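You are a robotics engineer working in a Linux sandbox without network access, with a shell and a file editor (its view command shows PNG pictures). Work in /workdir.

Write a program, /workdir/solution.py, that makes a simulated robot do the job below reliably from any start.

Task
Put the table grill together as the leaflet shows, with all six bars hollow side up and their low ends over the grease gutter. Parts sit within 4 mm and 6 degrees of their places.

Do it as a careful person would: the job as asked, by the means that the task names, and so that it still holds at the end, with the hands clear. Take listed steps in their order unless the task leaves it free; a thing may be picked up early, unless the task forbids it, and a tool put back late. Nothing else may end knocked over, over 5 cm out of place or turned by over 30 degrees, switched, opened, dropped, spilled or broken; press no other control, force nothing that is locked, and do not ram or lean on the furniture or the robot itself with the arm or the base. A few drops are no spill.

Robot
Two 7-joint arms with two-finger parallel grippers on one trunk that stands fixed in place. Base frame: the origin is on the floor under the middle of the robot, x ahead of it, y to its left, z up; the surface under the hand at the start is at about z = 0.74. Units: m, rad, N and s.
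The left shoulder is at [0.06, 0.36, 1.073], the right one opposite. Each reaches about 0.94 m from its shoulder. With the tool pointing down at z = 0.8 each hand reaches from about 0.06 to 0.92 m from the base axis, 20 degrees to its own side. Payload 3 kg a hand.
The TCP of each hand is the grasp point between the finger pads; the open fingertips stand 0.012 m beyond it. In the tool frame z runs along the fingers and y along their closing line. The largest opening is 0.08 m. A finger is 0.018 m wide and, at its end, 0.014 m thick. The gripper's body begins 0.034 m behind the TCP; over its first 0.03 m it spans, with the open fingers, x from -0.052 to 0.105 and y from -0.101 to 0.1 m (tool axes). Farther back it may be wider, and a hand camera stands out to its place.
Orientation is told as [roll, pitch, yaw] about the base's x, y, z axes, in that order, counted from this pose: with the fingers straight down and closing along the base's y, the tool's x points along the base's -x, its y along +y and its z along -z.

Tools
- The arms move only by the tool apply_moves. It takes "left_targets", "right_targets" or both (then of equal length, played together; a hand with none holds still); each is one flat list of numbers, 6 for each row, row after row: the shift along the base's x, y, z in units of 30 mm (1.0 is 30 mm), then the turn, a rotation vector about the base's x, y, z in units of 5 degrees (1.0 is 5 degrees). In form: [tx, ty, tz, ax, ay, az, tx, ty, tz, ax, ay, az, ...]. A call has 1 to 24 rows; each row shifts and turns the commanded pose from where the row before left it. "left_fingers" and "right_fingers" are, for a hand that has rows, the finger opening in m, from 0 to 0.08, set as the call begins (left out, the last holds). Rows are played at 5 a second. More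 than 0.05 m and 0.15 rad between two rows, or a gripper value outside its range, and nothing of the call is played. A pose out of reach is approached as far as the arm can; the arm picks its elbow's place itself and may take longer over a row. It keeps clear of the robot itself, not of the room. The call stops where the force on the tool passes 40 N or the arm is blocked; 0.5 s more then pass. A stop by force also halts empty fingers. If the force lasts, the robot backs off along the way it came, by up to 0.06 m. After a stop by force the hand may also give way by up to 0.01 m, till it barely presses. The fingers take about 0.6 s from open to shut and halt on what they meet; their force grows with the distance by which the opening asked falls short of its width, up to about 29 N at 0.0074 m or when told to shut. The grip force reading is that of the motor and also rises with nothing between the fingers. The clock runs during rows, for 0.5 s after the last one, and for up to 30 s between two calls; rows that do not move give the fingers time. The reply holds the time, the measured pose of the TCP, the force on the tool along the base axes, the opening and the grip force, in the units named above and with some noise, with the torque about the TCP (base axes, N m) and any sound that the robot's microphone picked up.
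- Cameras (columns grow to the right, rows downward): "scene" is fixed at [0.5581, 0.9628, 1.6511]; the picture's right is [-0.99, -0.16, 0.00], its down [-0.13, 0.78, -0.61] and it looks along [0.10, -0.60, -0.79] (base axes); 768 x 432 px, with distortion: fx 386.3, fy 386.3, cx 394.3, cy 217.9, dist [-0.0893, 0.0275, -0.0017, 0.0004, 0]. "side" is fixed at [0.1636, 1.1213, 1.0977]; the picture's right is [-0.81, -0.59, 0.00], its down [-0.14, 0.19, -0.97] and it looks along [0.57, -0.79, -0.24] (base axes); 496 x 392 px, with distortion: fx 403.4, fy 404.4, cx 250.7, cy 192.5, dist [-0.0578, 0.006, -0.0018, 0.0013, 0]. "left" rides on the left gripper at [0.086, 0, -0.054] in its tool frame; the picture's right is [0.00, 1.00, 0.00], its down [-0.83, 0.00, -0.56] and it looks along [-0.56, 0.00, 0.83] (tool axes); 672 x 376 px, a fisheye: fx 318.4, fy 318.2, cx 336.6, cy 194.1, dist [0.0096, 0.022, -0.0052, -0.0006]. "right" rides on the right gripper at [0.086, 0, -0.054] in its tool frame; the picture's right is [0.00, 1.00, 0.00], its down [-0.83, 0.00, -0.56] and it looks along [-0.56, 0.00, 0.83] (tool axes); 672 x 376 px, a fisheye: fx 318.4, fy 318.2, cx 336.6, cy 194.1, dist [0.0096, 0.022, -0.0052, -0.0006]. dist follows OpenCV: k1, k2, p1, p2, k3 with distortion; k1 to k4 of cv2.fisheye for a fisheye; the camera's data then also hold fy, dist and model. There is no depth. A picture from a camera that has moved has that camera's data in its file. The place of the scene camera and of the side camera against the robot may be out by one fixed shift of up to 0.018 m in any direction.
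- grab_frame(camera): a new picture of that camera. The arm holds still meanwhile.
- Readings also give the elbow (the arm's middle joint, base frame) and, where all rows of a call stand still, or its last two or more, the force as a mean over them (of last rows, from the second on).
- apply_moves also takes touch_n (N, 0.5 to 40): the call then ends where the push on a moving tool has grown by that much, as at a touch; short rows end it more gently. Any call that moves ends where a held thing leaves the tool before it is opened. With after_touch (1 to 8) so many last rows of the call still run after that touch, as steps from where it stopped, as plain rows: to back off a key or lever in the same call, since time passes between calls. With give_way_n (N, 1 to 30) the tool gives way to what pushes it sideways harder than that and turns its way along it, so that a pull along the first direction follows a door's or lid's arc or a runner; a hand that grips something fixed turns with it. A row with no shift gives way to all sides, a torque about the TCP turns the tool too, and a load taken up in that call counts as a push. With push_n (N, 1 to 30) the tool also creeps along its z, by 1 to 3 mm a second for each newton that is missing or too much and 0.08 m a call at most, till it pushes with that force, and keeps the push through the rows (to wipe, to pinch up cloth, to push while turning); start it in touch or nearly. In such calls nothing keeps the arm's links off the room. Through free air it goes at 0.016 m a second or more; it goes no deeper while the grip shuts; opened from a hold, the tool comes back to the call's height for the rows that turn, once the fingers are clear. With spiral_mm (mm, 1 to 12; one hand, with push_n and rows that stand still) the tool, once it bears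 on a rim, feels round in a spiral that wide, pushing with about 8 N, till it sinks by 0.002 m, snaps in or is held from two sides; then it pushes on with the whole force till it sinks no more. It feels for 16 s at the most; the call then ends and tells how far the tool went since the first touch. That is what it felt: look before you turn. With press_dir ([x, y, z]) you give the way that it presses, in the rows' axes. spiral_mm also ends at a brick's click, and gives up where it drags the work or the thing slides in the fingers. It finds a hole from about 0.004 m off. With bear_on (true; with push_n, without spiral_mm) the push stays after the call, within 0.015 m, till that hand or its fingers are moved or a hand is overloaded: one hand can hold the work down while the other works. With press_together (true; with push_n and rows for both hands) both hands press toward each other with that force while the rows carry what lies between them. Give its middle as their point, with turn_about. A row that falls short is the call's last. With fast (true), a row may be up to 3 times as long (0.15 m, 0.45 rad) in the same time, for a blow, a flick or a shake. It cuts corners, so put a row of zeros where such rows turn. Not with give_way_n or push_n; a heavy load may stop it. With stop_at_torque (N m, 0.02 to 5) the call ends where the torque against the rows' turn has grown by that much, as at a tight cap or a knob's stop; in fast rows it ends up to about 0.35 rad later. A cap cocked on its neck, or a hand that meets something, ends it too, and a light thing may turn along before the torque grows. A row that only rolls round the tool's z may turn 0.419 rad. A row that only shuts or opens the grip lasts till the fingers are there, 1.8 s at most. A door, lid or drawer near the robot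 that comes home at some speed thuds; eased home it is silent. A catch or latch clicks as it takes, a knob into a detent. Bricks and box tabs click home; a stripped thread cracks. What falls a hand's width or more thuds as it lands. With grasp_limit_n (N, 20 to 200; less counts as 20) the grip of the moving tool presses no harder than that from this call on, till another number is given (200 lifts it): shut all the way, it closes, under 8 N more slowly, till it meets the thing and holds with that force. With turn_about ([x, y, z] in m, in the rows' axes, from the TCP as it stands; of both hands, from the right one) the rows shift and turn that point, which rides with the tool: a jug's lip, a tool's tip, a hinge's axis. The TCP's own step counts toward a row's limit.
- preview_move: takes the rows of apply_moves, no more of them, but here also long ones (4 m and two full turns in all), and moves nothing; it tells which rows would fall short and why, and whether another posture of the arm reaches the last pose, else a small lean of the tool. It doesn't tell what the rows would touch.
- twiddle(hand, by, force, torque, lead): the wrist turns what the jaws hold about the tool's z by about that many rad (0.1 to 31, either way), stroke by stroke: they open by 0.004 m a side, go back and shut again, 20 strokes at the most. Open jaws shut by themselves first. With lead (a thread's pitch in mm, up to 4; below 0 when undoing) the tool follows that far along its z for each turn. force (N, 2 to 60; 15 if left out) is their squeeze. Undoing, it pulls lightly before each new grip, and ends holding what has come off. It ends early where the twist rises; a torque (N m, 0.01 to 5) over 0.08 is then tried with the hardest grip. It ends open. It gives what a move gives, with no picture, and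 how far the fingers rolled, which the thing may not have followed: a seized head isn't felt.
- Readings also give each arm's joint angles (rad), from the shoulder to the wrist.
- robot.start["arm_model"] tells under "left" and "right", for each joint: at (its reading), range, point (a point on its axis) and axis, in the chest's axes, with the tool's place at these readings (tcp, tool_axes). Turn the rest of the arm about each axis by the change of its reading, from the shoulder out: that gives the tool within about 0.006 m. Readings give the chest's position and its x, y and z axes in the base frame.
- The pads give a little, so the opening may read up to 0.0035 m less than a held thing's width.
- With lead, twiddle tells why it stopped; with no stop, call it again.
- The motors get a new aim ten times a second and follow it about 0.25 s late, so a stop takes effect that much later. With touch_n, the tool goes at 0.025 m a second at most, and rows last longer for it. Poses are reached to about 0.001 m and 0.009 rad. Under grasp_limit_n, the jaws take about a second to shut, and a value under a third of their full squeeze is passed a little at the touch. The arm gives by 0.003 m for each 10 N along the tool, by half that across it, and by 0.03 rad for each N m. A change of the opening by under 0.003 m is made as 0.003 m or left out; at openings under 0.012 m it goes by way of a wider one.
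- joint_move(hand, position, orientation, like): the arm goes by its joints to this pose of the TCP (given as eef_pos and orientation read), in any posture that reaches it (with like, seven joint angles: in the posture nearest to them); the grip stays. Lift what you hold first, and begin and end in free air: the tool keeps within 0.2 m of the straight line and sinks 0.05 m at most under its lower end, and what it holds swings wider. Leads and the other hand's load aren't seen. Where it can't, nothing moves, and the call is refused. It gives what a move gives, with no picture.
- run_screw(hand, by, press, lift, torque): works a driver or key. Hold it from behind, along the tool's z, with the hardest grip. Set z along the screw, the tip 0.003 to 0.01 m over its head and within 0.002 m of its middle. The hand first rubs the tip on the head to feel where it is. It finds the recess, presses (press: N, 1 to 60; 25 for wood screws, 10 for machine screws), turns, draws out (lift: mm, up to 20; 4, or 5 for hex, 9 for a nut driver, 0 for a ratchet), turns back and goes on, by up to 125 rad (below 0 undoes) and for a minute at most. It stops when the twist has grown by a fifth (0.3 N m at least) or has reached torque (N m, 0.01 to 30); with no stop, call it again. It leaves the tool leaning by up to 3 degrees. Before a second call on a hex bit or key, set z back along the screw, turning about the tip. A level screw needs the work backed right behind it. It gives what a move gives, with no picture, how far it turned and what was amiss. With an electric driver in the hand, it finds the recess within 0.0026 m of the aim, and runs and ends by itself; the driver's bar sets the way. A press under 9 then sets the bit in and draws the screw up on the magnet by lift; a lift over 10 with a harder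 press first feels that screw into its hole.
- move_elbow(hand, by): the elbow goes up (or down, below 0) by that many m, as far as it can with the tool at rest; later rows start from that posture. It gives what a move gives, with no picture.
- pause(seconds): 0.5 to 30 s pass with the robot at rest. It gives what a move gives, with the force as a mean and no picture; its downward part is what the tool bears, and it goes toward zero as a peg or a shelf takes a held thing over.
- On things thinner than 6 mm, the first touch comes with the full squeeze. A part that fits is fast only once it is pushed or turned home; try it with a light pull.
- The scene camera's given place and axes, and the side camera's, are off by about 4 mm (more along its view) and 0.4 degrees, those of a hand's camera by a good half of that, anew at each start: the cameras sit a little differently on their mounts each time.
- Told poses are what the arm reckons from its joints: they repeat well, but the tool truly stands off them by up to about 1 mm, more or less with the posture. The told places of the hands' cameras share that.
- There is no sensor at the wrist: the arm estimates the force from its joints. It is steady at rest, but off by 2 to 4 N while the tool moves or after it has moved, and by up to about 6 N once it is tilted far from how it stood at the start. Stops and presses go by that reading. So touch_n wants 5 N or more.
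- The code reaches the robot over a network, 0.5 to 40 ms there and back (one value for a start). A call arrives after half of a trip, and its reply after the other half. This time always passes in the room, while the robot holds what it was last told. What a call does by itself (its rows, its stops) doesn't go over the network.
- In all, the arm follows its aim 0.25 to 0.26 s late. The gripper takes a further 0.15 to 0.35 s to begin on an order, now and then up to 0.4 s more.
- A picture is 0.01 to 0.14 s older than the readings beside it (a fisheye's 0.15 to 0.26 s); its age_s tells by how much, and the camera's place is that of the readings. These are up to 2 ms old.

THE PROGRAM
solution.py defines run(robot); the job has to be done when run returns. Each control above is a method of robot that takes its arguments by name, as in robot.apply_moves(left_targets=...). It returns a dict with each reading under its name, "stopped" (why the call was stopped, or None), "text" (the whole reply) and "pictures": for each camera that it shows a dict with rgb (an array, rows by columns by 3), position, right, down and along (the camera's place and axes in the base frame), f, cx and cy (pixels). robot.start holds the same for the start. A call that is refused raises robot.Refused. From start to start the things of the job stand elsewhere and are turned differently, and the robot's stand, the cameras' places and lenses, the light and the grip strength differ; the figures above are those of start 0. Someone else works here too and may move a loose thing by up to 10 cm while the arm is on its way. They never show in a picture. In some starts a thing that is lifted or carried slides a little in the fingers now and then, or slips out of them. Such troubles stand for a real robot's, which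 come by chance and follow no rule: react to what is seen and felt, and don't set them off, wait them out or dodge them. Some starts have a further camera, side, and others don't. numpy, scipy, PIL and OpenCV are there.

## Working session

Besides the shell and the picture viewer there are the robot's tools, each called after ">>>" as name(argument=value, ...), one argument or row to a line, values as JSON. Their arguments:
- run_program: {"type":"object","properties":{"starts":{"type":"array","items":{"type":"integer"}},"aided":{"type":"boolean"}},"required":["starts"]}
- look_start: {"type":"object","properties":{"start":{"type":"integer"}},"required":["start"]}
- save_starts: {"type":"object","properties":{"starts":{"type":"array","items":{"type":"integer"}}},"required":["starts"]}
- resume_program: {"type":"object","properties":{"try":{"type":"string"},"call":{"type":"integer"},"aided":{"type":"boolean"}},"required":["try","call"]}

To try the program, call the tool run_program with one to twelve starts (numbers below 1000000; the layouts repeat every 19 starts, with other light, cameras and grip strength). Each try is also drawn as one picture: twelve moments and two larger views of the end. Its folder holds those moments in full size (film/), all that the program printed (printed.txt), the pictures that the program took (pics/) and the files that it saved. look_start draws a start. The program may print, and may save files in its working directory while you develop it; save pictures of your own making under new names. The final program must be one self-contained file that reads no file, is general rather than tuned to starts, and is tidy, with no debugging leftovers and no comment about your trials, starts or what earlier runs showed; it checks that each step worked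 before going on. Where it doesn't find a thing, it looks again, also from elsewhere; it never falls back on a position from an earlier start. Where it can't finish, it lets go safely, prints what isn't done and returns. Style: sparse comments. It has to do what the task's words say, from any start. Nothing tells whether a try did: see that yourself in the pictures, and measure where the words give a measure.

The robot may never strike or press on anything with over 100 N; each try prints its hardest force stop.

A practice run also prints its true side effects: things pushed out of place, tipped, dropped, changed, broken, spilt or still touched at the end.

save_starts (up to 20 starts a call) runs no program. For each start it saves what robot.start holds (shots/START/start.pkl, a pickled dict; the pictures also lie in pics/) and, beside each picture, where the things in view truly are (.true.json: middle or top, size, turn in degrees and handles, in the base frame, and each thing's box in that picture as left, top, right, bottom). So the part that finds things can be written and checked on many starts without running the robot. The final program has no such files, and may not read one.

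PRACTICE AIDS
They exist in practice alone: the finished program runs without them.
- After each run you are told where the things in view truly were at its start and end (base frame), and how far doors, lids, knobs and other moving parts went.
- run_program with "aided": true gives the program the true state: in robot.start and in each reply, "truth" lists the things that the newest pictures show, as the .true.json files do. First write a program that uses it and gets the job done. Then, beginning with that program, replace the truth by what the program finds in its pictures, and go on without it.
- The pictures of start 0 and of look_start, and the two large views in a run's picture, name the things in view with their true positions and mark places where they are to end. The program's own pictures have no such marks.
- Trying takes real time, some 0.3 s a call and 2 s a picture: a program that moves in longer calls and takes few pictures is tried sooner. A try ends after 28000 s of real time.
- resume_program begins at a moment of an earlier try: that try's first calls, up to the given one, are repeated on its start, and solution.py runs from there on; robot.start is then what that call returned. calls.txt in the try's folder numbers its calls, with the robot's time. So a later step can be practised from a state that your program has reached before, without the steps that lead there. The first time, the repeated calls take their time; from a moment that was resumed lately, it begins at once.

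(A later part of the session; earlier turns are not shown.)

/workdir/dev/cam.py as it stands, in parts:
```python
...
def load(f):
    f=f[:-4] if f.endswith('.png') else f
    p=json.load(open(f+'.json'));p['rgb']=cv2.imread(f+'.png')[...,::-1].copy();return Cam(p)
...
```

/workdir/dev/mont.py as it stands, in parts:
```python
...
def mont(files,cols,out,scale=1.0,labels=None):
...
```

```bash
cd /workdir; cat dev/overview.txt; cat dev/xlib.py; cat dev/mont.py; cat solution.py | head -150
```

```text
start 0 L [0.5494, 0.3408, 1.0117] R [0.5156, -0.151, 1.0586] scene [0.5581 0.9628 1.6511] (432, 768, 3) True (376, 672, 3) 318.4
     table brazier [0.767, 0.216, 0.789] [0.308, 0.202, 0.098] -84.0 0 [0.74, 0.838] 
     coal pan [0.732, 0.678, 0.754] [0.204, 0.11, 0.028] 143.0 0 [0.74, 0.768] 
     grease gutter [0.57, 0.243, 0.75] [0.22, 0.028, 0.02] -99.0 0 [0.74, 0.76] 
     notched rail [0.802, 0.503, 0.771] [0.256, 0.006, 0.042] 9.0 0 [0.75, 0.792] 
     notched rail [0.81, 0.454, 0.771] [0.256, 0.006, 0.042] 9.0 0 [0.75, 0.792] 
     grill bar [0.696, -0.001, 0.769] [0.024, 0.19, 0.016] -88.0 0 [0.761, 0.776] 
     notched block [0.699, -0.101, 0.754] [0.24, 0.14, 0.028] -88.0 0 [0.74, 0.768] 
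     slotted block [0.806, 0.478, 0.752] [0.1, 0.19, 0.024] -81.0 0 [0.74, 0.764] 
     bars [(-88.0, 0, 0.769), (-88.0, 0, 0.769), (-88.0, 0, 0.769), (-88.0, 0, 0.769), (-88.0, 0, 0.769), (-88.0, 0, 0.769)]
start 1 L [0.505, 0.235, 1.1098] R [0.5103, -0.1476, 1.0391] scene [ 0.4947 -0.6098  1.9531] (432, 768, 3) True (376, 672, 3) 318.4
     table brazier [0.752, 0.23, 0.789] [0.308, 0.202, 0.098] -174.0 0 [0.74, 0.838] 
     coal pan [0.796, 0.633, 0.754] [0.204, 0.11, 0.028] -105.0 0 [0.74, 0.768] 
     grease gutter [0.732, 0.046, 0.75] [0.22, 0.028, 0.02] -179.0 0 [0.74, 0.76] 
     notched rail [0.737, 0.452, 0.771] [0.256, 0.006, 0.042] 1.0 0 [0.75, 0.792] 
     notched rail [0.738, 0.402, 0.771] [0.256, 0.006, 0.042] 1.0 0 [0.75, 0.792] 
     grill bar [0.83, -0.066, 0.769] [0.024, 0.19, 0.016] -88.0 0 [0.761, 0.776] 
     notched block [0.833, -0.166, 0.754] [0.24, 0.14, 0.028] -88.0 0 [0.74, 0.768] 
     bars [(-88.0, 0, 0.769), (-88.0, 0, 0.769), (-88.0, 0, 0.769), (-88.0, 0, 0.769), (-88.0, 0, 0.769), (-88.0, 0, 0.769)]
start 2 L [0.5333, 0.1988, 1.0697] R [0.6136, -0.2818, 1.0572] scene [-0.105   1.1445  1.5874] (432, 768, 3) True (376, 672, 3) 318.4
     table brazier [0.748, 0.165, 0.789] [0.308, 0.202, 0.098] -93.0 0 [0.74, 0.838] 
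     coal pan [0.729, 0.659, 0.754] [0.204, 0.11, 0.028] 50.0 0 [0.74, 0.768] 
     grease gutter [0.603, -0.017, 0.75] [0.22, 0.028, 0.02] 88.0 0 [0.74, 0.76] 
     notched rail [0.811, 0.451, 0.771] [0.256, 0.006, 0.042] 11.0 0 [0.75, 0.792] 
     notched rail [0.82, 0.402, 0.771] [0.256, 0.006, 0.042] 11.0 0 [0.75, 0.792] 
     grill bar [0.765, -0.034, 0.769] [0.024, 0.19, 0.016] -88.0 0 [0.761, 0.776] 
     notched block [0.768, -0.134, 0.754] [0.24, 0.14, 0.028] -88.0 0 [0.74, 0.768] 
     bars [(-88.0, 0, 0.769), (-88.0, 0, 0.769), (-88.0, 0, 0.769), (-88.0, 0, 0.769), (-88.0, 0, 0.769), (-88.0, 0, 0.769)]
start 3 L [0.616, 0.2566, 1.0116] R [0.4924, -0.2013, 1.0095] scene [ 0.6007 -0.468   1.6694] (432, 768, 3) True (376, 672, 3) 318.4
     table brazier [0.75, 0.168, 0.789] [0.308, 0.202, 0.098] -92.0 0 [0.74, 0.838] 
     coal pan [0.723, 0.635, 0.754] [0.204, 0.11, 0.028] 68.0 0 [0.74, 0.768] 
     grease gutter [0.592, 0.066, 0.75] [0.22, 0.028, 0.02] -100.0 0 [0.74, 0.76] 
     notched rail [0.805, 0.444, 0.771] [0.256, 0.006, 0.042] -2.0 0 [0.75, 0.792] 
     notched rail [0.803, 0.394, 0.771] [0.256, 0.006, 0.042] -2.0 0 [0.75, 0.792] 
     grill bar [0.84, -0.076, 0.769] [0.024, 0.19, 0.016] -120.0 0 [0.761, 0.776] 
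     slotted block [0.804, 0.419, 0.752] [0.1, 0.19, 0.024] -92.0 0 [0.74, 0.764] 
     notched block [0.79, -0.163, 0.754] [0.24, 0.14, 0.028] -120.0 0 [0.74, 0.768] 
     bars [(-120.0, 0, 0.769), (-120.0, 0, 0.769), (-120.0, 0, 0.769), (-120.0, 0, 0.769), (-120.0, 0, 0.769), (-120.0, 0, 0.769)]
start 4 L [0.5162, 0.3175, 1.1099] R [0.6256, -0.1452, 1.0751] scene [0.2211 0.9242 1.5003] (432, 768, 3) True (376, 672, 3) 318.4
     table brazier [0.778, 0.216, 0.789] [0.308, 0.202, 0.098] -87.0 0 [0.74, 0.838] 
     coal pan [0.781, 0.685, 0.754] [0.204, 0.11, 0.028] 149.0 0 [0.74, 0.768] 
     grease gutter [0.634, 0.341, 0.75] [0.22, 0.028, 0.02] -92.0 0 [0.74, 0.76] 
     notched rail [0.779, 0.533, 0.771] [0.256, 0.006, 0.042] -1.0 0 [0.75, 0.792] 
     notched rail [0.778, 0.483, 0.771] [0.256, 0.006, 0.042] -1.0 0 [0.75, 0.792] 
     grill bar [0.685, -0.012, 0.769] [0.024, 0.19, 0.016] -68.0 0 [0.761, 0.776] 
     notched block [0.723, -0.104, 0.754] [0.24, 0.14, 0.028] -68.0 0 [0.74, 0.768] 
     bars [(-68.0, 0, 0.769), (-68.0, 0, 0.769), (-68.0, 0, 0.769), (-68.0, 0, 0.769), (-68.0, 0, 0.769), (-68.0, 0, 0.769)]
start 5 L [0.5372, 0.1847, 1.0625] R [0.4674, -0.2407, 1.1066] scene [1.1516 0.8421 1.9511] (432, 768, 3) True (376, 672, 3) 318.4
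     table brazier [0.843, 0.012, 0.789] [0.308, 0.202, 0.098] -92.0 0 [0.74, 0.838] 
     coal pan [0.84, 0.482, 0.754] [0.204, 0.11, 0.028] 8.0 0 [0.74, 0.768] 
     grease gutter [0.638, 0.007, 0.75] [0.22, 0.028, 0.02] 84.0 0 [0.74, 0.76] 
     notched rail [0.794, 0.298, 0.771] [0.256, 0.006, 0.042] 8.0 0 [0.75, 0.792] 
     notched rail [0.8, 0.249, 0.771] [0.256, 0.006, 0.042] 8.0 0 [0.75, 0.792] 
     grill bar [0.786, -0.204, 0.769] [0.024, 0.19, 0.016] -89.0 0 [0.761, 0.776] 
     slotted block [0.797, 0.273, 0.752] [0.1, 0.19, 0.024] -82.0 0 [0.74, 0.764] 
     bars [(-89.0, 0, 0.769), (-89.0, 0, 0.769), (-89.0, 0, 0.769), (-89.0, 0, 0.769), (-89.0, 0, 0.769), (-89.0, 0, 0.769)]
start 6 L [0.5506, 0.2223, 1.0398] R [0.6005, -0.2504, 1.0588] scene [1.028  0.7619 1.66  ] (432, 768, 3) True (376, 672, 3) 318.4
     table brazier [0.789, 0.171, 0.789] [0.308, 0.202, 0.098] -89.0 0 [0.74, 0.838] 
     coal pan [0.681, 0.626, 0.754] [0.204, 0.11, 0.028] -92.0 0 [0.74, 0.768] 
     grease gutter [0.622, 0.167, 0.75] [0.22, 0.028, 0.02] -78.0 0 [0.74, 0.76] 
     notched rail [0.708, 0.441, 0.771] [0.256, 0.006, 0.042] 5.0 0 [0.75, 0.792] 
     notched rail [0.712, 0.391, 0.771] [0.256, 0.006, 0.042] 5.0 0 [0.75, 0.792] 
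     grill bar [0.665, -0.055, 0.769] [0.024, 0.19, 0.016] -78.0 0 [0.761, 0.776] 
     notched block [0.686, -0.153, 0.754] [0.24, 0.14, 0.028] -78.0 0 [0.74, 0.768] 
     slotted block [0.71, 0.416, 0.752] [0.1, 0.19, 0.024] -85.0 0 [0.74, 0.764] 
     bars [(-78.0, 0, 0.769), (-78.0, 0, 0.769), (-78.0, 0, 0.769), (-78.0, 0, 0.769), (-78.0, 0, 0.769), (-78.0, 0, 0.769)]
start 7 L [0.4887, 0.2199, 1.0733] R [0.4979, -0.1567, 1.0434] scene [ 0.5935 -0.5911  1.5604] (432, 768, 3) True (376, 672, 3) 318.4
     table brazier [0.899, 0.104, 0.789] [0.308, 0.202, 0.098] -93.0 0 [0.74, 0.838] 
     coal pan [0.833, 0.521, 0.754] [0.204, 0.11, 0.028] 164.0 0 [0.74, 0.768] 
     grease gutter [0.684, 0.273, 0.75] [0.22, 0.028, 0.02] -99.0 0 [0.74, 0.76] 
     notched rail [0.864, 0.37, 0.771] [0.256, 0.006, 0.042] -4.0 0 [0.75, 0.792] 
     notched rail [0.861, 0.32, 0.771] [0.256, 0.006, 0.042] -4.0 0 [0.75, 0.792] 
     grill bar [0.773, -0.115, 0.769] [0.024, 0.19, 0.016] -98.0 0 [0.761, 0.776] 
     notched block [0.759, -0.214, 0.754] [0.24, 0.14, 0.028] -98.0 0 [0.74, 0.768] 
     bars [(-98.0, 0, 0.769), (-98.0, 0, 0.769), (-98.0, 0, 0.769), (-98.0, 0, 0.769), (-98.0, 0, 0.769), (-98.0, 0, 0.769)]
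start 8 L [0.584, 0.3695, 1.0595] R [0.4091, -0.5932, 1.1011] scene [ 0.4057 -0.8001  1.6796] (432, 768, 3) True (376, 672, 3) 318.4
     table brazier [0.781, 0.201, 0.789] [0.308, 0.202, 0.098] 0.0 0 [0.74, 0.838] 
     coal pan [0.662, 0.708, 0.754] [0.204, 0.11, 0.028] -67.0 0 [0.74, 0.768] 
     grease gutter [0.711, 0.34, 0.75] [0.22, 0.028, 0.02] -4.0 0 [0.74, 0.76] 
     notched rail [0.785, 0.512, 0.771] [0.256, 0.006, 0.042] 4.0 0 [0.75, 0.792] 
     notched rail [0.788, 0.462, 0.771] [0.256, 0.006, 0.042] 4.0 0 [0.75, 0.792] 
     grill bar [0.639, -0.035, 0.769] [0.024, 0.19, 0.016] -56.0 0 [0.761, 0.776] 
     slotted block [0.786, 0.487, 0.752] [0.1, 0.19, 0.024] -86.0 0 [0.74, 0.764] 
     bars [(-56.0, 0, 0.769), (-56.0, 0, 0.769), (-56.0, 0, 0.769), (-56.0, 0, 0.769), (-56.0, 0, 0.769), (-56.0, 0, 0.769)]
start 9 L [0.5342, 0.1532, 1.067] R [0.566, -0.3047, 1.0787] scene [0.6281 0.8428 1.5955] (432, 768, 3) True (376, 672, 3) 318.4
     table brazier [0.813, 0.06, 0.789] [0.308, 0.202, 0.098] -85.0 0 [0.74, 0.838] 
     coal pan [0.749, 0.505, 0.754] [0.204, 0.11, 0.028] 57.0 0 [0.74, 0.768] 
     grease gutter [0.623, 0.169, 0.75] [0.22, 0.028, 0.02] -86.0 0 [0.74, 0.76] 
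     notched rail [0.821, 0.329, 0.771] [0.256, 0.006, 0.042] 6.0 0 [0.75, 0.792] 
     notched rail [0.827, 0.279, 0.771] [0.256, 0.006, 0.042] 6.0 0 [0.75, 0.792] 
     grill bar [0.742, -0.182, 0.769] [0.024, 0.19, 0.016] -95.0 0 [0.761, 0.776] 
     notched block [0.733, -0.281, 0.754] [0.24, 0.14, 0.028] -95.0 0 [0.74, 0.768] 
     bars [(-95.0, 0, 0.769), (-95.0, 0, 0.769), (-95.0, 0, 0.769), (-95.0, 0, 0.769), (-95.0, 0, 0.769), (-95.0, 0, 0.769)]
start 10 L [0.5814, 0.3413, 1.1007] R [0.5134, -0.1136, 1.089] scene [ 1.1663 -0.2276  1.7149] (432, 768, 3) True (376, 672, 3) 318.4
     table brazier [0.823, 0.221, 0.789] [0.308, 0.202, 0.098] 80.0 0 [0.74, 0.838] 
     coal pan [0.765, 0.692, 0.754] [0.204, 0.11, 0.028] 153.0 0 [0.74, 0.768] 
     grease gutter [0.646, 0.213, 0.75] [0.22, 0.028, 0.02] -92.0 0 [0.74, 0.76] 
     notched rail [0.751, 0.51, 0.771] [0.256, 0.006, 0.042] 3.0 0 [0.75, 0.792] 
     notched rail [0.753, 0.46, 0.771] [0.256, 0.006, 0.042] 3.0 0 [0.75, 0.792] 
     grill bar [0.791, -0.05, 0.769] [0.024, 0.19, 0.016] -120.0 0 [0.761, 0.776] 
     notched block [0.741, -0.136, 0.754] [0.24, 0.14, 0.028] -120.0 0 [0.74, 0.768] 
     slotted block [0.752, 0.485, 0.752] [0.1, 0.19, 0.024] -87.0 0 [0.74, 0.764] 
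     bars [(-120.0, 0, 0.769), (-120.0, 0, 0.769), (-120.0, 0, 0.769), (-120.0, 0, 0.769), (-120.0, 0, 0.769), (-120.0, 0, 0.769)]
start 11 L [0.5376, 0.2178, 1.0781] R [0.4928, -0.2134, 1.1105] scene [ 0.5881 -0.6565  1.62  ] (432, 768, 3) True (376, 672, 3) 318.4
     table brazier [0.737, 0.09, 0.789] [0.308, 0.202, 0.098] -90.0 0 [0.74, 0.838] 
     coal pan [0.755, 0.532, 0.754] [0.204, 0.11, 0.028] 10.0 0 [0.74, 0.768] 
     grease gutter [0.578, 0.156, 0.75] [0.22, 0.028, 0.02] -101.0 0 [0.74, 0.76] 
     notched rail [0.723, 0.372, 0.771] [0.256, 0.006, 0.042] -5.0 0 [0.75, 0.792] 
     notched rail [0.719, 0.322, 0.771] [0.256, 0.006, 0.042] -5.0 0 [0.75, 0.792] 
     grill bar [0.826, -0.196, 0.769] [0.024, 0.19, 0.016] -123.0 0 [0.761, 0.776] 
     slotted block [0.721, 0.347, 0.752] [0.1, 0.19, 0.024] -95.0 0 [0.74, 0.764] 
     bars [(-123.0, 0, 0.769), (-123.0, 0, 0.769), (-123.0, 0, 0.769), (-123.0, 0, 0.769), (-123.0, 0, 0.769), (-123.0, 0, 0.769)]
start 12 L [0.6241, 0.287, 1.0669] R [0.5251, -0.1208, 1.0561] scene [0.3207 0.9306 1.6812] (432, 768, 3) True (376, 672, 3) 318.4
     table brazier [0.803, 0.229, 0.789] [0.308, 0.202, 0.098] -93.0 0 [0.74, 0.838] 
     coal pan [0.846, 0.674, 0.754] [0.204, 0.11, 0.028] 50.0 0 [0.74, 0.768] 
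     grease gutter [0.574, -0.094, 0.75] [0.22, 0.028, 0.02] -85.0 0 [0.74, 0.76] 
     notched rail [0.674, 0.48, 0.771] [0.256, 0.006, 0.042] 2.0 0 [0.75, 0.792] 
     notched rail [0.675, 0.43, 0.771] [0.256, 0.006, 0.042] 2.0 0 [0.75, 0.792] 
     grill bar [0.721, 0.017, 0.769] [0.024, 0.19, 0.016] -86.0 0 [0.761, 0.776] 
     slotted block [0.674, 0.455, 0.752] [0.1, 0.19, 0.024] -88.0 0 [0.74, 0.764] 
     notched block [0.727, -0.082, 0.754] [0.24, 0.14, 0.028] -86.0 0 [0.74, 0.768] 
     bars [(-86.0, 0, 0.769), (-86.0, 0, 0.769), (-86.0, 0, 0.769), (-86.0, 0, 0.769), (-86.0, 0, 0.769), (-86.0, 0, 0.769)]
start 13 L [0.6261, 0.2068, 1.02] R [0.5596, -0.2494, 1.1113] scene [0.3226 0.8715 1.5729] (432, 768, 3) True (376, 672, 3) 318.4
     table brazier [0.818, 0.103, 0.789] [0.308, 0.202, 0.098] -87.0 0 [0.74, 0.838] 
     coal pan [0.717, 0.582, 0.754] [0.204, 0.11, 0.028] 70.0 0 [0.74, 0.768] 
     grease gutter [0.569, 0.17, 0.75] [0.22, 0.028, 0.02] -92.0 0 [0.74, 0.76] 
     notched rail [0.781, 0.374, 0.771] [0.256, 0.006, 0.042] 9.0 0 [0.75, 0.792] 
     notched rail [0.789, 0.325, 0.771] [0.256, 0.006, 0.042] 9.0 0 [0.75, 0.792] 
     grill bar [0.62, -0.106, 0.769] [0.024, 0.19, 0.016] -78.0 0 [0.761, 0.776] 
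     slotted block [0.785, 0.349, 0.752] [0.1, 0.19, 0.024] -81.0 0 [0.74, 0.764] 
     notched block [0.64, -0.204, 0.754] [0.24, 0.14, 0.028] -78.0 0 [0.74, 0.768] 
     bars [(-78.0, 0, 0.769), (-78.0, 0, 0.769), (-78.0, 0, 0.769), (-78.0, 0, 0.769), (-78.0, 0, 0.769), (-78.0, 0, 0.769)]
start 14 L [0.4792, 0.2522, 1.0329] R [0.4839, -0.2069, 1.0156] scene [ 1.0598 -0.4243  1.6162] (432, 768, 3) True (376, 672, 3) 318.4
     table brazier [0.743, 0.167, 0.789] [0.308, 0.202, 0.098] -95.0 0 [0.74, 0.838] 
     coal pan [0.788, 0.637, 0.754] [0.204, 0.11, 0.028] 116.0 0 [0.74, 0.768] 
     grease gutter [0.569, 0.191, 0.75] [0.22, 0.028, 0.02] -93.0 0 [0.74, 0.76] 
     notched rail [0.69, 0.423, 0.771] [0.256, 0.006, 0.042] 2.0 0 [0.75, 0.792] 
     notched rail [0.691, 0.373, 0.771] [0.256, 0.006, 0.042] 2.0 0 [0.75, 0.792] 
     grill bar [0.701, -0.059, 0.769] [0.024, 0.19, 0.016] -112.0 0 [0.761, 0.776] 
     notched block [0.664, -0.152, 0.754] [0.24, 0.14, 0.028] -112.0 0 [0.74, 0.768] 
     slotted block [0.691, 0.398, 0.752] [0.1, 0.19, 0.024] -88.0 0 [0.74, 0.764] 
     bars [(-112.0, 0, 0.769), (-112.0, 0, 0.769), (-112.0, 0, 0.769), (-112.0, 0, 0.769), (-112.0, 0, 0.769), (-112.0, 0, 0.769)]
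start 15 L [0.5651, 0.3207, 1.1158] R [0.5927, -0.1405, 1.0248] scene [0.5091 0.8604 1.7228] (432, 768, 3) True (376, 672, 3) 318.4
     table brazier [0.768, 0.149, 0.789] [0.308, 0.202, 0.098] -179.0 0 [0.74, 0.838] 
     coal pan [0.715, 0.683, 0.754] [0.204, 0.11, 0.028] -110.0 0 [0.74, 0.768] 
     grease gutter [0.665, 0.321, 0.75] [0.22, 0.028, 0.02] -168.0 0 [0.74, 0.76] 
     notched rail [0.666, 0.49, 0.771] [0.256, 0.006, 0.042] 1.0 0 [0.75, 0.792] 
     notched rail [0.667, 0.44, 0.771] [0.256, 0.006, 0.042] 1.0 0 [0.75, 0.792] 
     grill bar [0.731, -0.021, 0.769] [0.024, 0.19, 0.016] -71.0 0 [0.761, 0.776] 
     notched block [0.763, -0.115, 0.754] [0.24, 0.14, 0.028] -71.0 0 [0.74, 0.768] 
     slotted block [0.667, 0.465, 0.752] [0.1, 0.19, 0.024] -89.0 0 [0.74, 0.764] 
     bars [(-71.0, 0, 0.769), (-71.0, 0, 0.769), (-71.0, 0, 0.769), (-71.0, 0, 0.769), (-71.0, 0, 0.769), (-71.0, 0, 0.769)]
start 16 L [0.5324, 0.3455, 1.0892] R [0.5661, -0.1818, 1.0586] scene [0.0091 0.8017 1.4312] (432, 768, 3) True (376, 672, 3) 318.4
     table brazier [0.809, 0.235, 0.789] [0.308, 0.202, 0.098] -87.0 0 [0.74, 0.838] 
     coal pan [0.776, 0.673, 0.754] [0.204, 0.11, 0.028] -128.0 0 [0.74, 0.768] 
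     grease gutter [0.628, 0.2, 0.75] [0.22, 0.028, 0.02] 113.0 0 [0.74, 0.76] 
     notched rail [0.756, 0.506, 0.771] [0.256, 0.006, 0.042] -6.0 0 [0.75, 0.792] 
     notched rail [0.751, 0.456, 0.771] [0.256, 0.006, 0.042] -6.0 0 [0.75, 0.792] 
     grill bar [0.694, 0.019, 0.769] [0.024, 0.19, 0.016] -90.0 0 [0.761, 0.776] 
     notched block [0.694, -0.081, 0.754] [0.24, 0.14, 0.028] -90.0 0 [0.74, 0.768] 
     slotted block [0.754, 0.481, 0.752] [0.1, 0.19, 0.024] -96.0 0 [0.74, 0.764] 
     bars [(-90.0, 0, 0.769), (-90.0, 0, 0.769), (-90.0, 0, 0.769), (-90.0, 0, 0.769), (-90.0, 0, 0.769), (-90.0, 0, 0.769)]
start 17 L [0.6381, 0.1708, 1.0941] R [0.5149, -0.2151, 1.0249] scene [0.0895 0.7465 1.4916] (432, 768, 3) True (376, 672, 3) 318.4
     table brazier [0.769, 0.052, 0.789] [0.308, 0.202, 0.098] -92.0 0 [0.74, 0.838] 
     coal pan [0.765, 0.523, 0.754] [0.204, 0.11, 0.028] 100.0 0 [0.74, 0.768] 
     grease gutter [0.581, 0.12, 0.75] [0.22, 0.028, 0.02] 95.0 0 [0.74, 0.76] 
     notched rail [0.803, 0.313, 0.771] [0.256, 0.006, 0.042] 3.0 0 [0.75, 0.792] 
     notched rail [0.805, 0.263, 0.771] [0.256, 0.006, 0.042] 3.0 0 [0.75, 0.792] 
     grill bar [0.758, -0.184, 0.769] [0.024, 0.19, 0.016] -98.0 0 [0.761, 0.776] 
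     notched block [0.745, -0.283, 0.754] [0.24, 0.14, 0.028] -98.0 0 [0.74, 0.768] 
     slotted block [0.804, 0.288, 0.752] [0.1, 0.19, 0.024] -87.0 0 [0.74, 0.764] 
     bars [(-98.0, 0, 0.769), (-98.0, 0, 0.769), (-98.0, 0, 0.769), (-98.0, 0, 0.769), (-98.0, 0, 0.769), (-98.0, 0, 0.769)]
start 18 L [0.5498, 0.2111, 1.0712] R [0.5604, -0.3113, 1.1142] scene [0.514  0.8546 1.5525] (432, 768, 3) True (376, 672, 3) 318.4
     table brazier [0.813, 0.073, 0.789] [0.308, 0.202, 0.098] -102.0 0 [0.74, 0.838] 
     coal pan [0.852, 0.469, 0.754] [0.204, 0.11, 0.028] 21.0 0 [0.74, 0.768] 
     grease gutter [0.639, 0.054, 0.75] [0.22, 0.028, 0.02] 83.0 0 [0.74, 0.76] 
     notched rail [0.74, 0.34, 0.771] [0.256, 0.006, 0.042] 0.0 0 [0.75, 0.792] 
     notched rail [0.74, 0.29, 0.771] [0.256, 0.006, 0.042] 0.0 0 [0.75, 0.792] 
     grill bar [0.806, -0.187, 0.769] [0.024, 0.19, 0.016] -116.0 0 [0.761, 0.776] 
     slotted block [0.74, 0.315, 0.752] [0.1, 0.19, 0.024] -90.0 0 [0.74, 0.764] 
     notched block [0.762, -0.277, 0.754] [0.24, 0.14, 0.028] -116.0 0 [0.74, 0.768] 
     bars [(-116.0, 0, 0.769), (-116.0, 0, 0.769), (-116.0, 0, 0.769), (-116.0, 0, 0.769), (-116.0, 0, 0.769), (-116.0, 0, 0.769)]
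import numpy as np, json
from scipy.spatial.transform import Rotation as Rot
R0=np.diag([-1.,1,-1])
def rot(o): return Rot.from_euler('xyz',o).as_matrix()@R0
CAMP=np.array([0.086,0,-0.054]);CAMA=np.array([-0.5637,0,0.8259])
class X:
    def __init__(s,robot): s.robot=robot;s.r=robot.start;s.n=0
    def pose(s,h): return np.array(s.r[h+'_eef_pos']),rot(s.r[h+'_orientation'])
    def go(s,h,p,o,fing=None,quiet=False,step=0.04,**kw):
        p0,Ra=s.pose(h);Rb=o if np.ndim(o)==2 else rot(np.radians(o))
        d=np.array(p)-p0;w=Rot.from_matrix(Rb@Ra.T).as_rotvec()
        n=int(max(1,np.ceil(np.linalg.norm(d)/step),np.ceil(np.linalg.norm(w)/0.13)))
        row=list(d/n/0.03)+list(np.degrees(w)/n/5)
        if fing is not None: kw[h+'_fingers']=fing
        while n>0:
            k=min(n,22);n-=k
            s.r=s.robot.apply_moves(**{h+'_targets':row*k+([0]*12 if n==0 else [])},**kw)
            if s.r['stopped']: break
        r=s.r
        if not quiet: print(h,np.round(p,4),'->',r[h+'_eef_pos'],np.degrees(r[h+'_orientation']).round(1),r['stopped'],'F',r[h+'_contact_force'],'w',r[h+'_gripper_width'],r['clock'],'SHORT' if 'out of reach' in r['text'] else '')
        return r
    def view(s,h,tgt,dist,pitch,yaw,roll=0):
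        R=rot(np.radians([roll,pitch,yaw]));c=np.array(tgt)-R@CAMA*dist;p=c-R@CAMP
        s.go(h,p,R);return s.pic(h)
    def pic(s,h):
        r=s.robot.grab_frame(camera=h)
        if 'truth' in r: s.truth=r['truth']
        return r
    def things(s,n):
        T=s.r.get('truth') or getattr(s,'truth',None) or s.robot.start['truth']
        return [t for t in T if t['name']==n]
    def show(s,n):
        r=s.robot.grab_frame(camera='scene');s.truth=r['truth']
        print('   ',n,[(t['centre'],t['yaw'],t['tilt']) for t in r['truth'] if t['name']==n])
def Rz(a): return Rot.from_euler('z',a,degrees=True).as_matrix()
import cv2,numpy as np,sys
def mont(files,cols,out,scale=1.0,labels=None):
    ims=[cv2.imread(f) if isinstance(f,str) else f for f in files]
    ims=[cv2.resize(i,None,fx=scale,fy=scale,interpolation=cv2.INTER_AREA if scale<1 else cv2.INTER_CUBIC) for i in ims]
    h=max(i.shape[0] for i in ims);w=max(i.shape[1] for i in ims)
    rows=(len(ims)+cols-1)//cols
    M=np.zeros((rows*h,cols*w,3),np.uint8)
    for k,i in enumerate(ims):
        r,c=divmod(k,cols);M[r*h:r*h+i.shape[0],c*w:c*w+i.shape[1]]=i
        if labels: cv2.putText(M,str(labels[k]),(c*w+5,r*h+20),0,0.6,(0,255,255),2)
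    cv2.imwrite(out,M)
def gam(f,g=0.55):
    i=cv2.imread(f) if isinstance(f,str) else f
    return (255*(i/255.)**g).astype(np.uint8)
import numpy as np, json
from scipy.spatial.transform import Rotation as Rot
R0=np.diag([-1.,1,-1])
def rot(o): return Rot.from_euler('xyz',o).as_matrix()@R0
CAMP=np.array([0.086,0,-0.054]);CAMA=np.array([-0.5637,0,0.8259])
class X:
    def __init__(s,robot): s.robot=robot;s.r=robot.start;s.n=0
    def pose(s,h): return np.array(s.r[h+'_eef_pos']),rot(s.r[h+'_orientation'])
    def go(s,h,p,o,fing=None,quiet=False,step=0.04,**kw):
        p0,Ra=s.pose(h);Rb=o if np.ndim(o)==2 else rot(np.radians(o))
        d=np.array(p)-p0;w=Rot.from_matrix(Rb@Ra.T).as_rotvec()
        n=int(max(1,np.ceil(np.linalg.norm(d)/step),np.ceil(np.linalg.norm(w)/0.13)))
        row=list(d/n/0.03)+list(np.degrees(w)/n/5)
        if fing is not None: kw[h+'_fingers']=fing
        while n>0:
            k=min(n,22);n-=k
            s.r=s.robot.apply_moves(**{h+'_targets':row*k+([0]*12 if n==0 else [])},**kw)
            if s.r['stopped']: break
        r=s.r
        if not quiet: print(h,np.round(p,4),'->',r[h+'_eef_pos'],np.degrees(r[h+'_orientation']).round(1),r['stopped'],'F',r[h+'_contact_force'],'w',r[h+'_gripper_width'],r['clock'],'SHORT' if 'out of reach' in r['text'] else '')
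        return r
    def view(s,h,tgt,dist,pitch,yaw,roll=0):
        R=rot(np.radians([roll,pitch,yaw]));c=np.array(tgt)-R@CAMA*dist;p=c-R@CAMP
        s.go(h,p,R);return s.pic(h)
    def pic(s,h):
        r=s.robot.grab_frame(camera=h)
        if 'truth' in r: s.truth=r['truth']
        return r
    def things(s,n):
        T=s.r.get('truth') or getattr(s,'truth',None) or s.robot.start['truth']
        return [t for t in T if t['name']==n]
    def show(s,n):
        r=s.robot.grab_frame(camera='scene');s.truth=r['truth']
        print('   ',n,[(t['centre'],t['yaw'],t['tilt']) for t in r['truth'] if t['name']==n])
def Rz(a): return Rot.from_euler('z',a,degrees=True).as_matrix()
def run(robot):
    x=X(robot);h='left';log=[]
    def pic():
        r=x.pic(h);log.append(dict(pos=x.r[h+'_eef_pos'],ori=x.r[h+'_orientation'],w=x.r[h+'_gripper_width']))
    x.go(h,[0.70,0.52,0.95],[0,0,0],None,True)
    x.go(h,[0.72,0.70,0.86],[0,0,0],None,True)
    for w in (0.08,0.06,0.04,0.026,0.012,0.0):
        x.go(h,[0.72,0.70,0.86],[0,0,0],w,True);x.go(h,[0.72,0.70,0.86],[0,0,0],None,True);pic()
    x.go(h,[0.72,0.60,1.0],[0,0,0],0.08,True)
    x.go(h,[0.75,0.1,1.0],[0,-20,0],None,True)
    r=robot.grab_frame(camera='scene');L=[t for t in r['truth'] if t['name']=='leaflet'];print(L)
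    r=x.pic(h);log.append({});L=[t for t in r['truth'] if t['name']=='leaflet'];print(L)
    c=np.array(L[0]['centre']);A=Rz(L[0]['yaw'])
    for dx,dz,d in ((0.15,-0.07,0.17),(0.16,-0.068,0.165),(0.14,-0.072,0.16),(0.0,-0.07,0.17),(0.07,0.04,0.17),(-0.05,0.04,0.17)):
        tgt=c+A@[dx,dz*0.577-0.015,dz]
        R=rot(np.radians([0,-14,-15]));p=tgt-R@CAMA*d-R@CAMP
        x.go(h,p,R);pic()
    json.dump(log,open('log.json','w'))
```

View /workdir/start0/pics/000_scene.png

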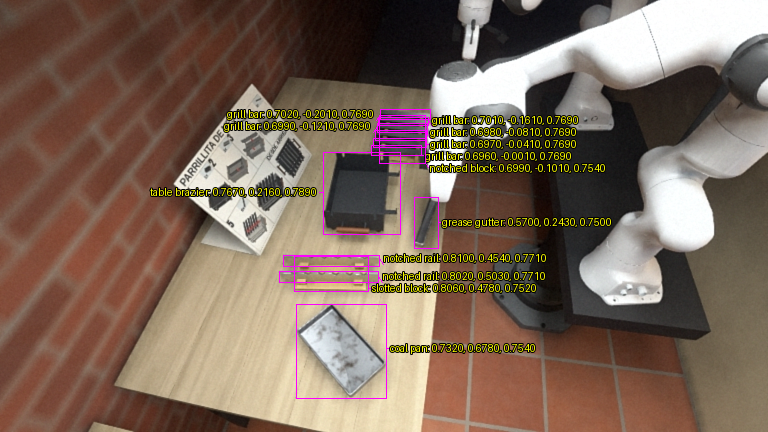

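```bash
cd /workdir; ls runs/007_start11 runs/007_start11/pics; cat runs/007_start11/calls.txt | head -20; cat shots/0/pics/000_left.true.json | head -c 2500
```

```text
runs/007_start11:
calls.txt
film
film.png
log.json
pics
printed.txt
solution.py

runs/007_start11/pics:
000_left.json
000_left.png
000_right.json
000_right.png
000_scene.json
000_scene.png
000_side.json
000_side.png
006_left.json
006_left.png
009_left.json
009_left.png
013_left.json
013_left.png
016_left.json
016_left.png
020_left.json
020_left.png
023_left.json
023_left.png
027_scene.json
027_scene.png
028_left.json
028_left.png
030_left.json
030_left.png
032_left.json
032_left.png
034_left.json
034_left.png
036_left.json
036_left.png
038_left.json
038_left.png
041_left.json
041_left.png
1 3.0 s apply_moves
2 5.1 s apply_moves
3 6.2 s apply_moves
4 7.3 s apply_moves
5 7.3 s grab_frame
6 8.8 s apply_moves
7 9.9 s apply_moves
8 9.9 s grab_frame
9 11.5 s apply_moves
10 12.6 s apply_moves
11 12.6 s grab_frame
12 14.1 s apply_moves
13 15.2 s apply_moves
14 15.2 s grab_frame
15 16.7 s apply_moves
16 17.8 s apply_moves
17 17.9 s grab_frame
18 19.4 s apply_moves
19 20.5 s apply_moves
20 20.5 s grab_frame
{"time_s": 0.0, "things": [{"name": "table brazier", "centre": [0.767, 0.216, 0.789], "size": [0.308, 0.202, 0.098], "yaw": -84.0, "tilt": 0, "foot_top_z": [0.74, 0.838], "box": [129, 201, 362, 337]}, {"name": "coal pan", "centre": [0.732, 0.678, 0.754], "size": [0.204, 0.11, 0.028], "yaw": 143.0, "tilt": 0, "foot_top_z": [0.74, 0.768], "box": [488, 152, 618, 286]}, {"name": "grease gutter", "centre": [0.57, 0.243, 0.75], "size": [0.22, 0.028, 0.02], "yaw": -99.0, "tilt": 0, "foot_top_z": [0.74, 0.76], "box": [145, 77, 349, 144]}, {"name": "notched rail", "centre": [0.802, 0.503, 0.771], "size": [0.256, 0.006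, 0.042], "yaw": 9.0, "tilt": 0, "foot_top_z": [0.75, 0.792], "box": [436, 198, 463, 332]}, {"name": "notched rail", "centre": [0.81, 0.454, 0.771], "size": [0.256, 0.006, 0.042], "yaw": 9.0, "tilt": 0, "foot_top_z": [0.75, 0.792], "box": [406, 204, 421, 335]}, {"name": "grill bar", "centre": [0.696, -0.001, 0.769], "size": [0.024, 0.19, 0.016], "yaw": -88.0, "tilt": 0, "foot_top_z": [0.761, 0.776], "box": [64, 147, 129, 263]}, {"name": "grill bar", "centre": [0.697, -0.041, 0.769], "size": [0.024, 0.19, 0.016], "yaw": -88.0, "tilt": 0, "foot_top_z": [0.761, 0.776], "box": [47, 148, 111, 262]}, {"name": "grill bar", "centre": [0.698, -0.081, 0.769], "size": [0.024, 0.19, 0.016], "yaw": -88.0, "tilt": 0, "foot_top_z": [0.761, 0.776], "box": [31, 151, 94, 260]}, {"name": "grill bar", "centre": [0.699, -0.121, 0.769], "size": [0.024, 0.19, 0.016], "yaw": -88.0, "tilt": 0, "foot_top_z": [0.761, 0.776], "box": [17, 153, 78, 258]}, {"name": "grill bar", "centre": [0.701, -0.161, 0.769], "size": [0.024, 0.19, 0.016], "yaw": -88.0, "tilt": 0, "foot_top_z": [0.761, 0.776], "box": [4, 155, 64, 257]}, {"name": "grill bar", "centre": [0.702, -0.201, 0.769], "size": [0.024, 0.19, 0.016], "yaw": -88.0, "tilt": 0, "foot_top_z": [0.761, 0.776], "box": [-7, 157, 51, 255]}, {"name": "notched block", "centre": [0.699, -0.101, 0.754], "size": [0.24, 0.14, 0.028], "yaw": -88.0, "tilt": 0, "foot_top_z": [0.74, 0.768], "box": [10, 156, 136, 249]}, {"name": "slotted block", "centre": [0.806, 0.478, 0.752], "size": [0.1, 0.19, 0.024], "yaw": -81.0, "tilt": 0, "foot_top_z": [0.74, 0.764], "box": [391, 208, 467, 310]}]}
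```

```bash
cd /workdir/dev; python3 -c "
from mont import *
import glob
f=['/workdir/runs/007_start11/pics/0%d_left.png'%i for i in (28,30,36,38)]
mont(f,2,'m1.png',1.3)"
```

```text
(no output)
```

View /workdir/dev/m1.png

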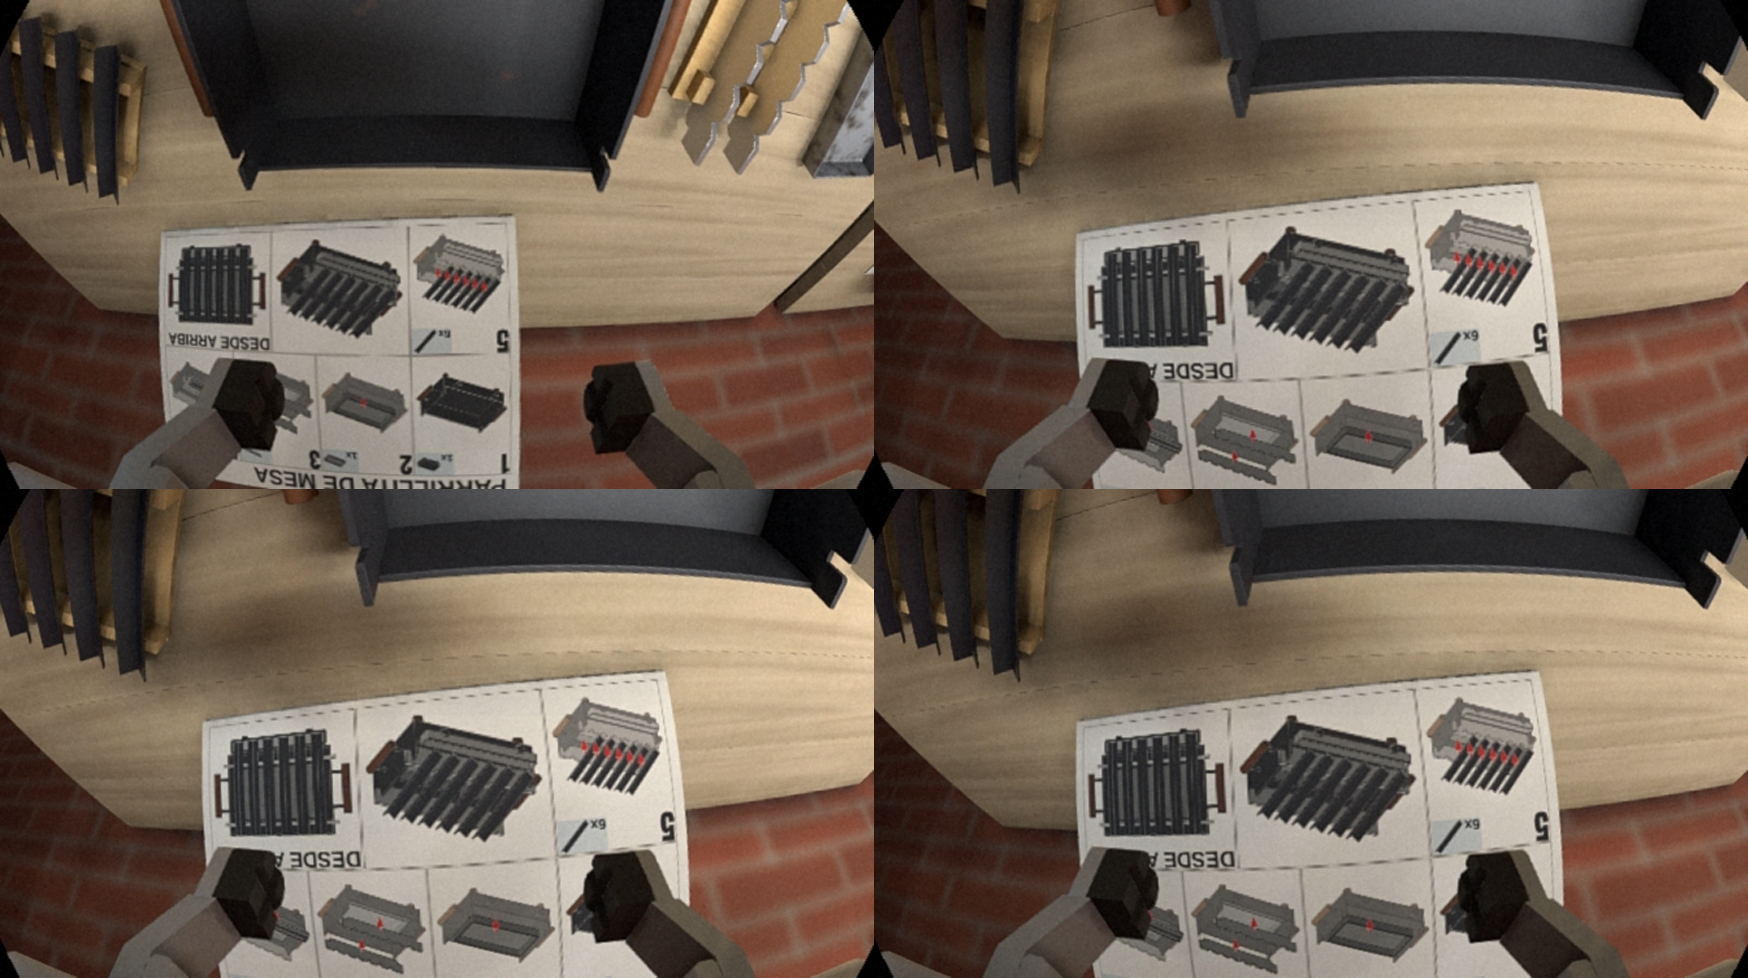

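```bash
cd /workdir; python3 -c "
import pickle,json,numpy as np
for s in range(19):
    st=pickle.load(open(f'shots/{s}/start.pkl','rb'))
    if s==0:
        print(st.keys()); print(json.dumps(st['arm_model'],default=str)[:2500])
    m=st['arm_model']['left']; print(s,st['chest position'],st['chest axes'], str(m)[:10])
"; cat runs/006_start13/printed.txt | head -40 | cut -c1-250
```

```text
dict_keys(['stopped', 'text', 'clock', 'left_eef_pos', 'left_orientation', 'left_contact_force', 'left_wrist_torque', 'left_gripper_width', 'left_gripper_force', 'left_joint angles', 'left_elbow', 'right_eef_pos', 'right_orientation', 'right_contact_force', 'right_wrist_torque', 'right_gripper_width', 'right_gripper_force', 'right_joint angles', 'right_elbow', 'chest position', 'chest axes', 'pictures', 'arm_model'])
{"left": {"at": [0.02688, -0.09861, 0.01187, 2.34869, 0.00087, 0.89082, 0.0384], "range": [[-2.86234, 2.86234], [-1.72788, 1.72788], [-2.86234, 2.86234], [0.10472, 3.03687], [-2.86234, 2.86234], [-0.57596, 3.12414], [-3.64774, 2.07694]], "point": [[0.06, 0.36, 0.0], [0.06, 0.36, 0.0], [0.0289, 0.3608, 0.3145], [0.1109, 0.3577, 0.3226], [0.4613, 0.3443, 0.1455], [0.4613, 0.3443, 0.1455], [0.5493, 0.341, 0.0386]], "axis": [[0.0, 0.0, -1.0], [0.0268, 0.9996, 0.0], [0.0985, -0.0026, -0.9951], [0.0387, 0.9993, 0.0012], [-0.7775, 0.0294, 0.6282], [0.0381, 0.9993, 0.0004], [-0.0007, -0.0004, 1.0]], "slides": [false, false, false, false, false, false, false], "tcp": [0.5493, 0.341, -0.0614], "tool_axes": [[-1.0, -0.0002, -0.0007], [-0.0002, 1.0, 0.0004], [0.0007, 0.0004, -1.0]]}, "right": {"at": [0.32777, -0.12497, 0.09966, 2.24746, 0.01431, 1.0177, 0.41905], "range": [[-2.86234, 2.86234], [-1.72788, 1.72788], [-2.86234, 2.86234], [0.10472, 3.03687], [-2.86234, 2.86234], [-0.57596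, 3.12414], [-3.64774, 2.07694]], "point": [[0.06, -0.36, 0.0], [0.06, -0.36, 0.0], [0.0227, -0.3727, 0.3135], [0.0972, -0.3387, 0.3238], [0.4349, -0.187, 0.1926], [0.4349, -0.187, 0.1926], [0.5153, -0.1511, 0.0856]], "axis": [[0.0, 0.0, 1.0], [-0.3219, 0.9468, 0.0], [-0.118, -0.0401, 0.9922], [-0.4138, 0.9103, -0.0124], [0.7777, 0.3464, -0.5246], [-0.407, 0.9134, -0.0002], [0.0008, 0.0001, -1.0]], "slides": [false, false, false, false, false, false, false], "tcp": [0.5154, -0.1511, -0.0144], "tool_axes": [[-1.0, -0.0001, -0.0008], [-0.0001, 1.0, 0.0001], [0.0008, 0.0001, -1.0]]}}
0 [-0.0001, -0.0001, 1.073] [[1.0, 0.0, 0.0], [0.0, 1.0, 0.0], [0.0, 0.0, 1.0]] {'at': [0.
1 [-0.0, -0.0002, 1.0729] [[1.0, 0.0, 0.0], [0.0, 1.0, 0.0], [0.0, 0.0, 1.0]] {'at': [0.
2 [0.0001, -0.0, 1.073] [[1.0, 0.0, 0.0], [0.0, 1.0, 0.0], [0.0, 0.0, 1.0]] {'at': [0.
3 [-0.0, 0.0002, 1.0729] [[1.0, 0.0, 0.0], [0.0, 1.0, 0.0], [0.0, 0.0, 1.0]] {'at': [0.
4 [-0.0002, 0.0001, 1.0731] [[1.0, 0.0, 0.0], [0.0, 1.0, 0.0], [0.0, 0.0, 1.0]] {'at': [0.
5 [-0.0, -0.0, 1.0729] [[1.0, 0.0, 0.0], [0.0, 1.0, 0.0], [0.0, 0.0, 1.0]] {'at': [0.
6 [-0.0001, -0.0001, 1.073] [[1.0, 0.0, 0.0], [0.0, 1.0, 0.0], [0.0, 0.0, 1.0]] {'at': [0.
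7 [0.0001, 0.0001, 1.0729] [[1.0, 0.0, 0.0], [0.0, 1.0, 0.0], [0.0, 0.0, 1.0]] {'at': [0.
8 [-0.0, -0.0, 1.0731] [[1.0, 0.0, 0.0], [0.0, 1.0, 0.0], [0.0, 0.0, 1.0]] {'at': [-0
9 [-0.0002, -0.0, 1.073] [[1.0, 0.0, 0.0], [0.0, 1.0, 0.0], [0.0, 0.0, 1.0]] {'at': [0.
10 [0.0001, 0.0001, 1.073] [[1.0, 0.0, 0.0], [0.0, 1.0, 0.0], [0.0, 0.0, 1.0]] {'at': [0.
11 [0.0, 0.0, 1.0731] [[1.0, 0.0, 0.0], [0.0, 1.0, 0.0], [0.0, 0.0, 1.0]] {'at': [0.
12 [0.0, -0.0002, 1.0729] [[1.0, 0.0, 0.0], [0.0, 1.0, 0.0], [0.0, 0.0, 1.0]] {'at': [0.
13 [-0.0002, 0.0, 1.0731] [[1.0, 0.0, 0.0], [0.0, 1.0, 0.0], [0.0, 0.0, 1.0]] {'at': [0.
14 [0.0003, -0.0001, 1.073] [[1.0, 0.0, 0.0], [0.0, 1.0, 0.0], [0.0, 0.0, 1.0]] {'at': [0.
15 [0.0, 0.0, 1.073] [[1.0, 0.0, 0.0], [0.0, 1.0, 0.0], [0.0, 0.0, 1.0]] {'at': [0.
16 [0.0002, -0.0, 1.073] [[1.0, 0.0, 0.0], [0.0, 1.0, 0.0], [0.0, 0.0, 1.0]] {'at': [0.
17 [-0.0, 0.0, 1.0734] [[1.0, 0.0, 0.0], [0.0, 1.0, 0.0], [0.0, 0.0, 1.0]] {'at': [0.
18 [-0.0, 0.0, 1.0731] [[1.0, 0.0, 0.0], [0.0, 1.0, 0.0], [0.0, 0.0, 1.0]] {'at': [0.
    table brazier [([0.818, 0.103, 0.789], -87.0, 0)]
    table brazier [([0.818, 0.103, 0.789], -87.0, 0)]
    table brazier [([0.818, 0.103, 0.789], -87.0, 0)]
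    table brazier [([0.818, 0.103, 0.789], -87.0, 0)]
    table brazier [([0.818, 0.103, 0.789], -87.0, 0)]
    table brazier [([0.818, 0.103, 0.789], -87.0, 0)]
left [0.7556 0.0997 0.79  ] -> [0.7545, 0.0989, 0.7904] [  0.    0.1 -87.3] None F [-3.4, 0.8, 1.3] w 0.0039 13.5 
left [0.6756 0.0997 0.79  ] -> [0.6763, 0.1019, 0.7874] [  0.    0.1 -86.8] None F [3.0, 1.1, -2.1] w 0.0039 16.0 
    table brazier [([0.74, 0.106, 0.789], -87.0, 0)]
left [0.6756 0.1297 0.79  ] -> [0.6738, 0.1253, 0.7881] [ -0.1   0.1 -88.2] None F [1.3, -5.4, -5.8] w 0.0042 18.1 
    table brazier [([0.737, 0.127, 0.789], -89.0, 0)]
left [0.6756 0.1297 0.79  ] -> [0.6767, 0.1346, 0.7892] [ -0.4   0.1 -94.6] None F [0.2, 2.0, -7.2] w 0.0039 19.5 
    table brazier [([0.74, 0.13, 0.79], -94.0, 0)]
left [0.6756 0.1297 0.8   ] -> [0.6754, 0.128, 0.7997] [ -1.1   0.1 -97.4] None F [-1.2, 1.1, -16.9] w 0.0049 21.0 
    table brazier [([0.738, 0.121, 0.796], -97.0, 4)]
[-1.2, 0.9, -16.9] [0.2, 0.79, 0.13]
left [0.6756 0.1297 0.79  ] -> [0.6758, 0.1294, 0.7909] [  0.5  -0.2 -97.8] None F [-1.4, -1.7, -14.8] w 0.0044 23.8 
```

```bash
cd /workdir; cat > dev/build.sh <<'E'
#!/bin/bash
# usage: build.sh [extra files...]
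cd /workdir
python3 - "$@" <<'P'
import sys,glob
parts=[open(f).read().strip('\n') for f in sorted(glob.glob('/workdir/src/[a-z]_*.py'))+sys.argv[1:]]
open('/workdir/solution.py','w').write('\n\n\n'.join(parts)+'\n')
P
python3 -m py_compile solution.py; rm -rf __pycache__; wc -l solution.py
E
chmod +x dev/build.sh; mkdir -p exp
cat > exp/x1.py <<'E'
def run(robot):
    h='left';st={'r':robot.start}
    def pos(): return np.array(st['r'][h+'_eef_pos'])
    cmd=pos().copy()
    def mv(d,n=1,z=2,tag='',**kw):
        d=np.array(d,float)*MM;cmd[:]+=d
        st['r']=robot.apply_moves(**{h+'_targets':(list(d/n/0.03)+[0,0,0])*n+[0]*6*z},**kw)
        r=st['r'];print(tag,(d/MM).round(1),'err',((pos()-cmd)/MM).round(1),np.degrees(r[h+'_orientation']).round(2),r[h+'_contact_force'],r[h+'_gripper_width'],r['clock'],r['stopped'])
    mv([0,0,0]);mv([0,0,0])
    mv((np.array([0.76,0.2,0.93])-cmd)/MM,8)
    for i in range(3): mv([0,0,0])
    for d in ([0,0.5,0],[0,0.5,0],[0,0.5,0],[0,-0.5,0],[0,-0.5,0],[0,-0.5,0],[0,2,0],[0,-2,0],[0.5,0,0],[0.5,0,0],[-0.5,0,0],[-0.5,0,0]): mv(d)
    for i in range(2):
        mv([0,0,-20],2);mv([0,0,20],2)
    for i in range(2):
        mv([0,0,-20],2,touch_n=6);mv([0,0,20],2,touch_n=6)
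    mv([0,50,0],2,0);mv([0,0,0],1,0);mv([0,0,0],1,0);mv([0,-50,0],2,0);mv([0,0,0],1,0);mv([0,0,0],1,0)
    for w in (0.026,0.03,0.027,0.04,0.012,0.016,0.008): mv([0,0,0],1,2,'w%.3f'%w,left_fingers=w)
    print(st['r']['text'])
E
dev/build.sh exp/x1.py
```

```text
540 solution.py
```

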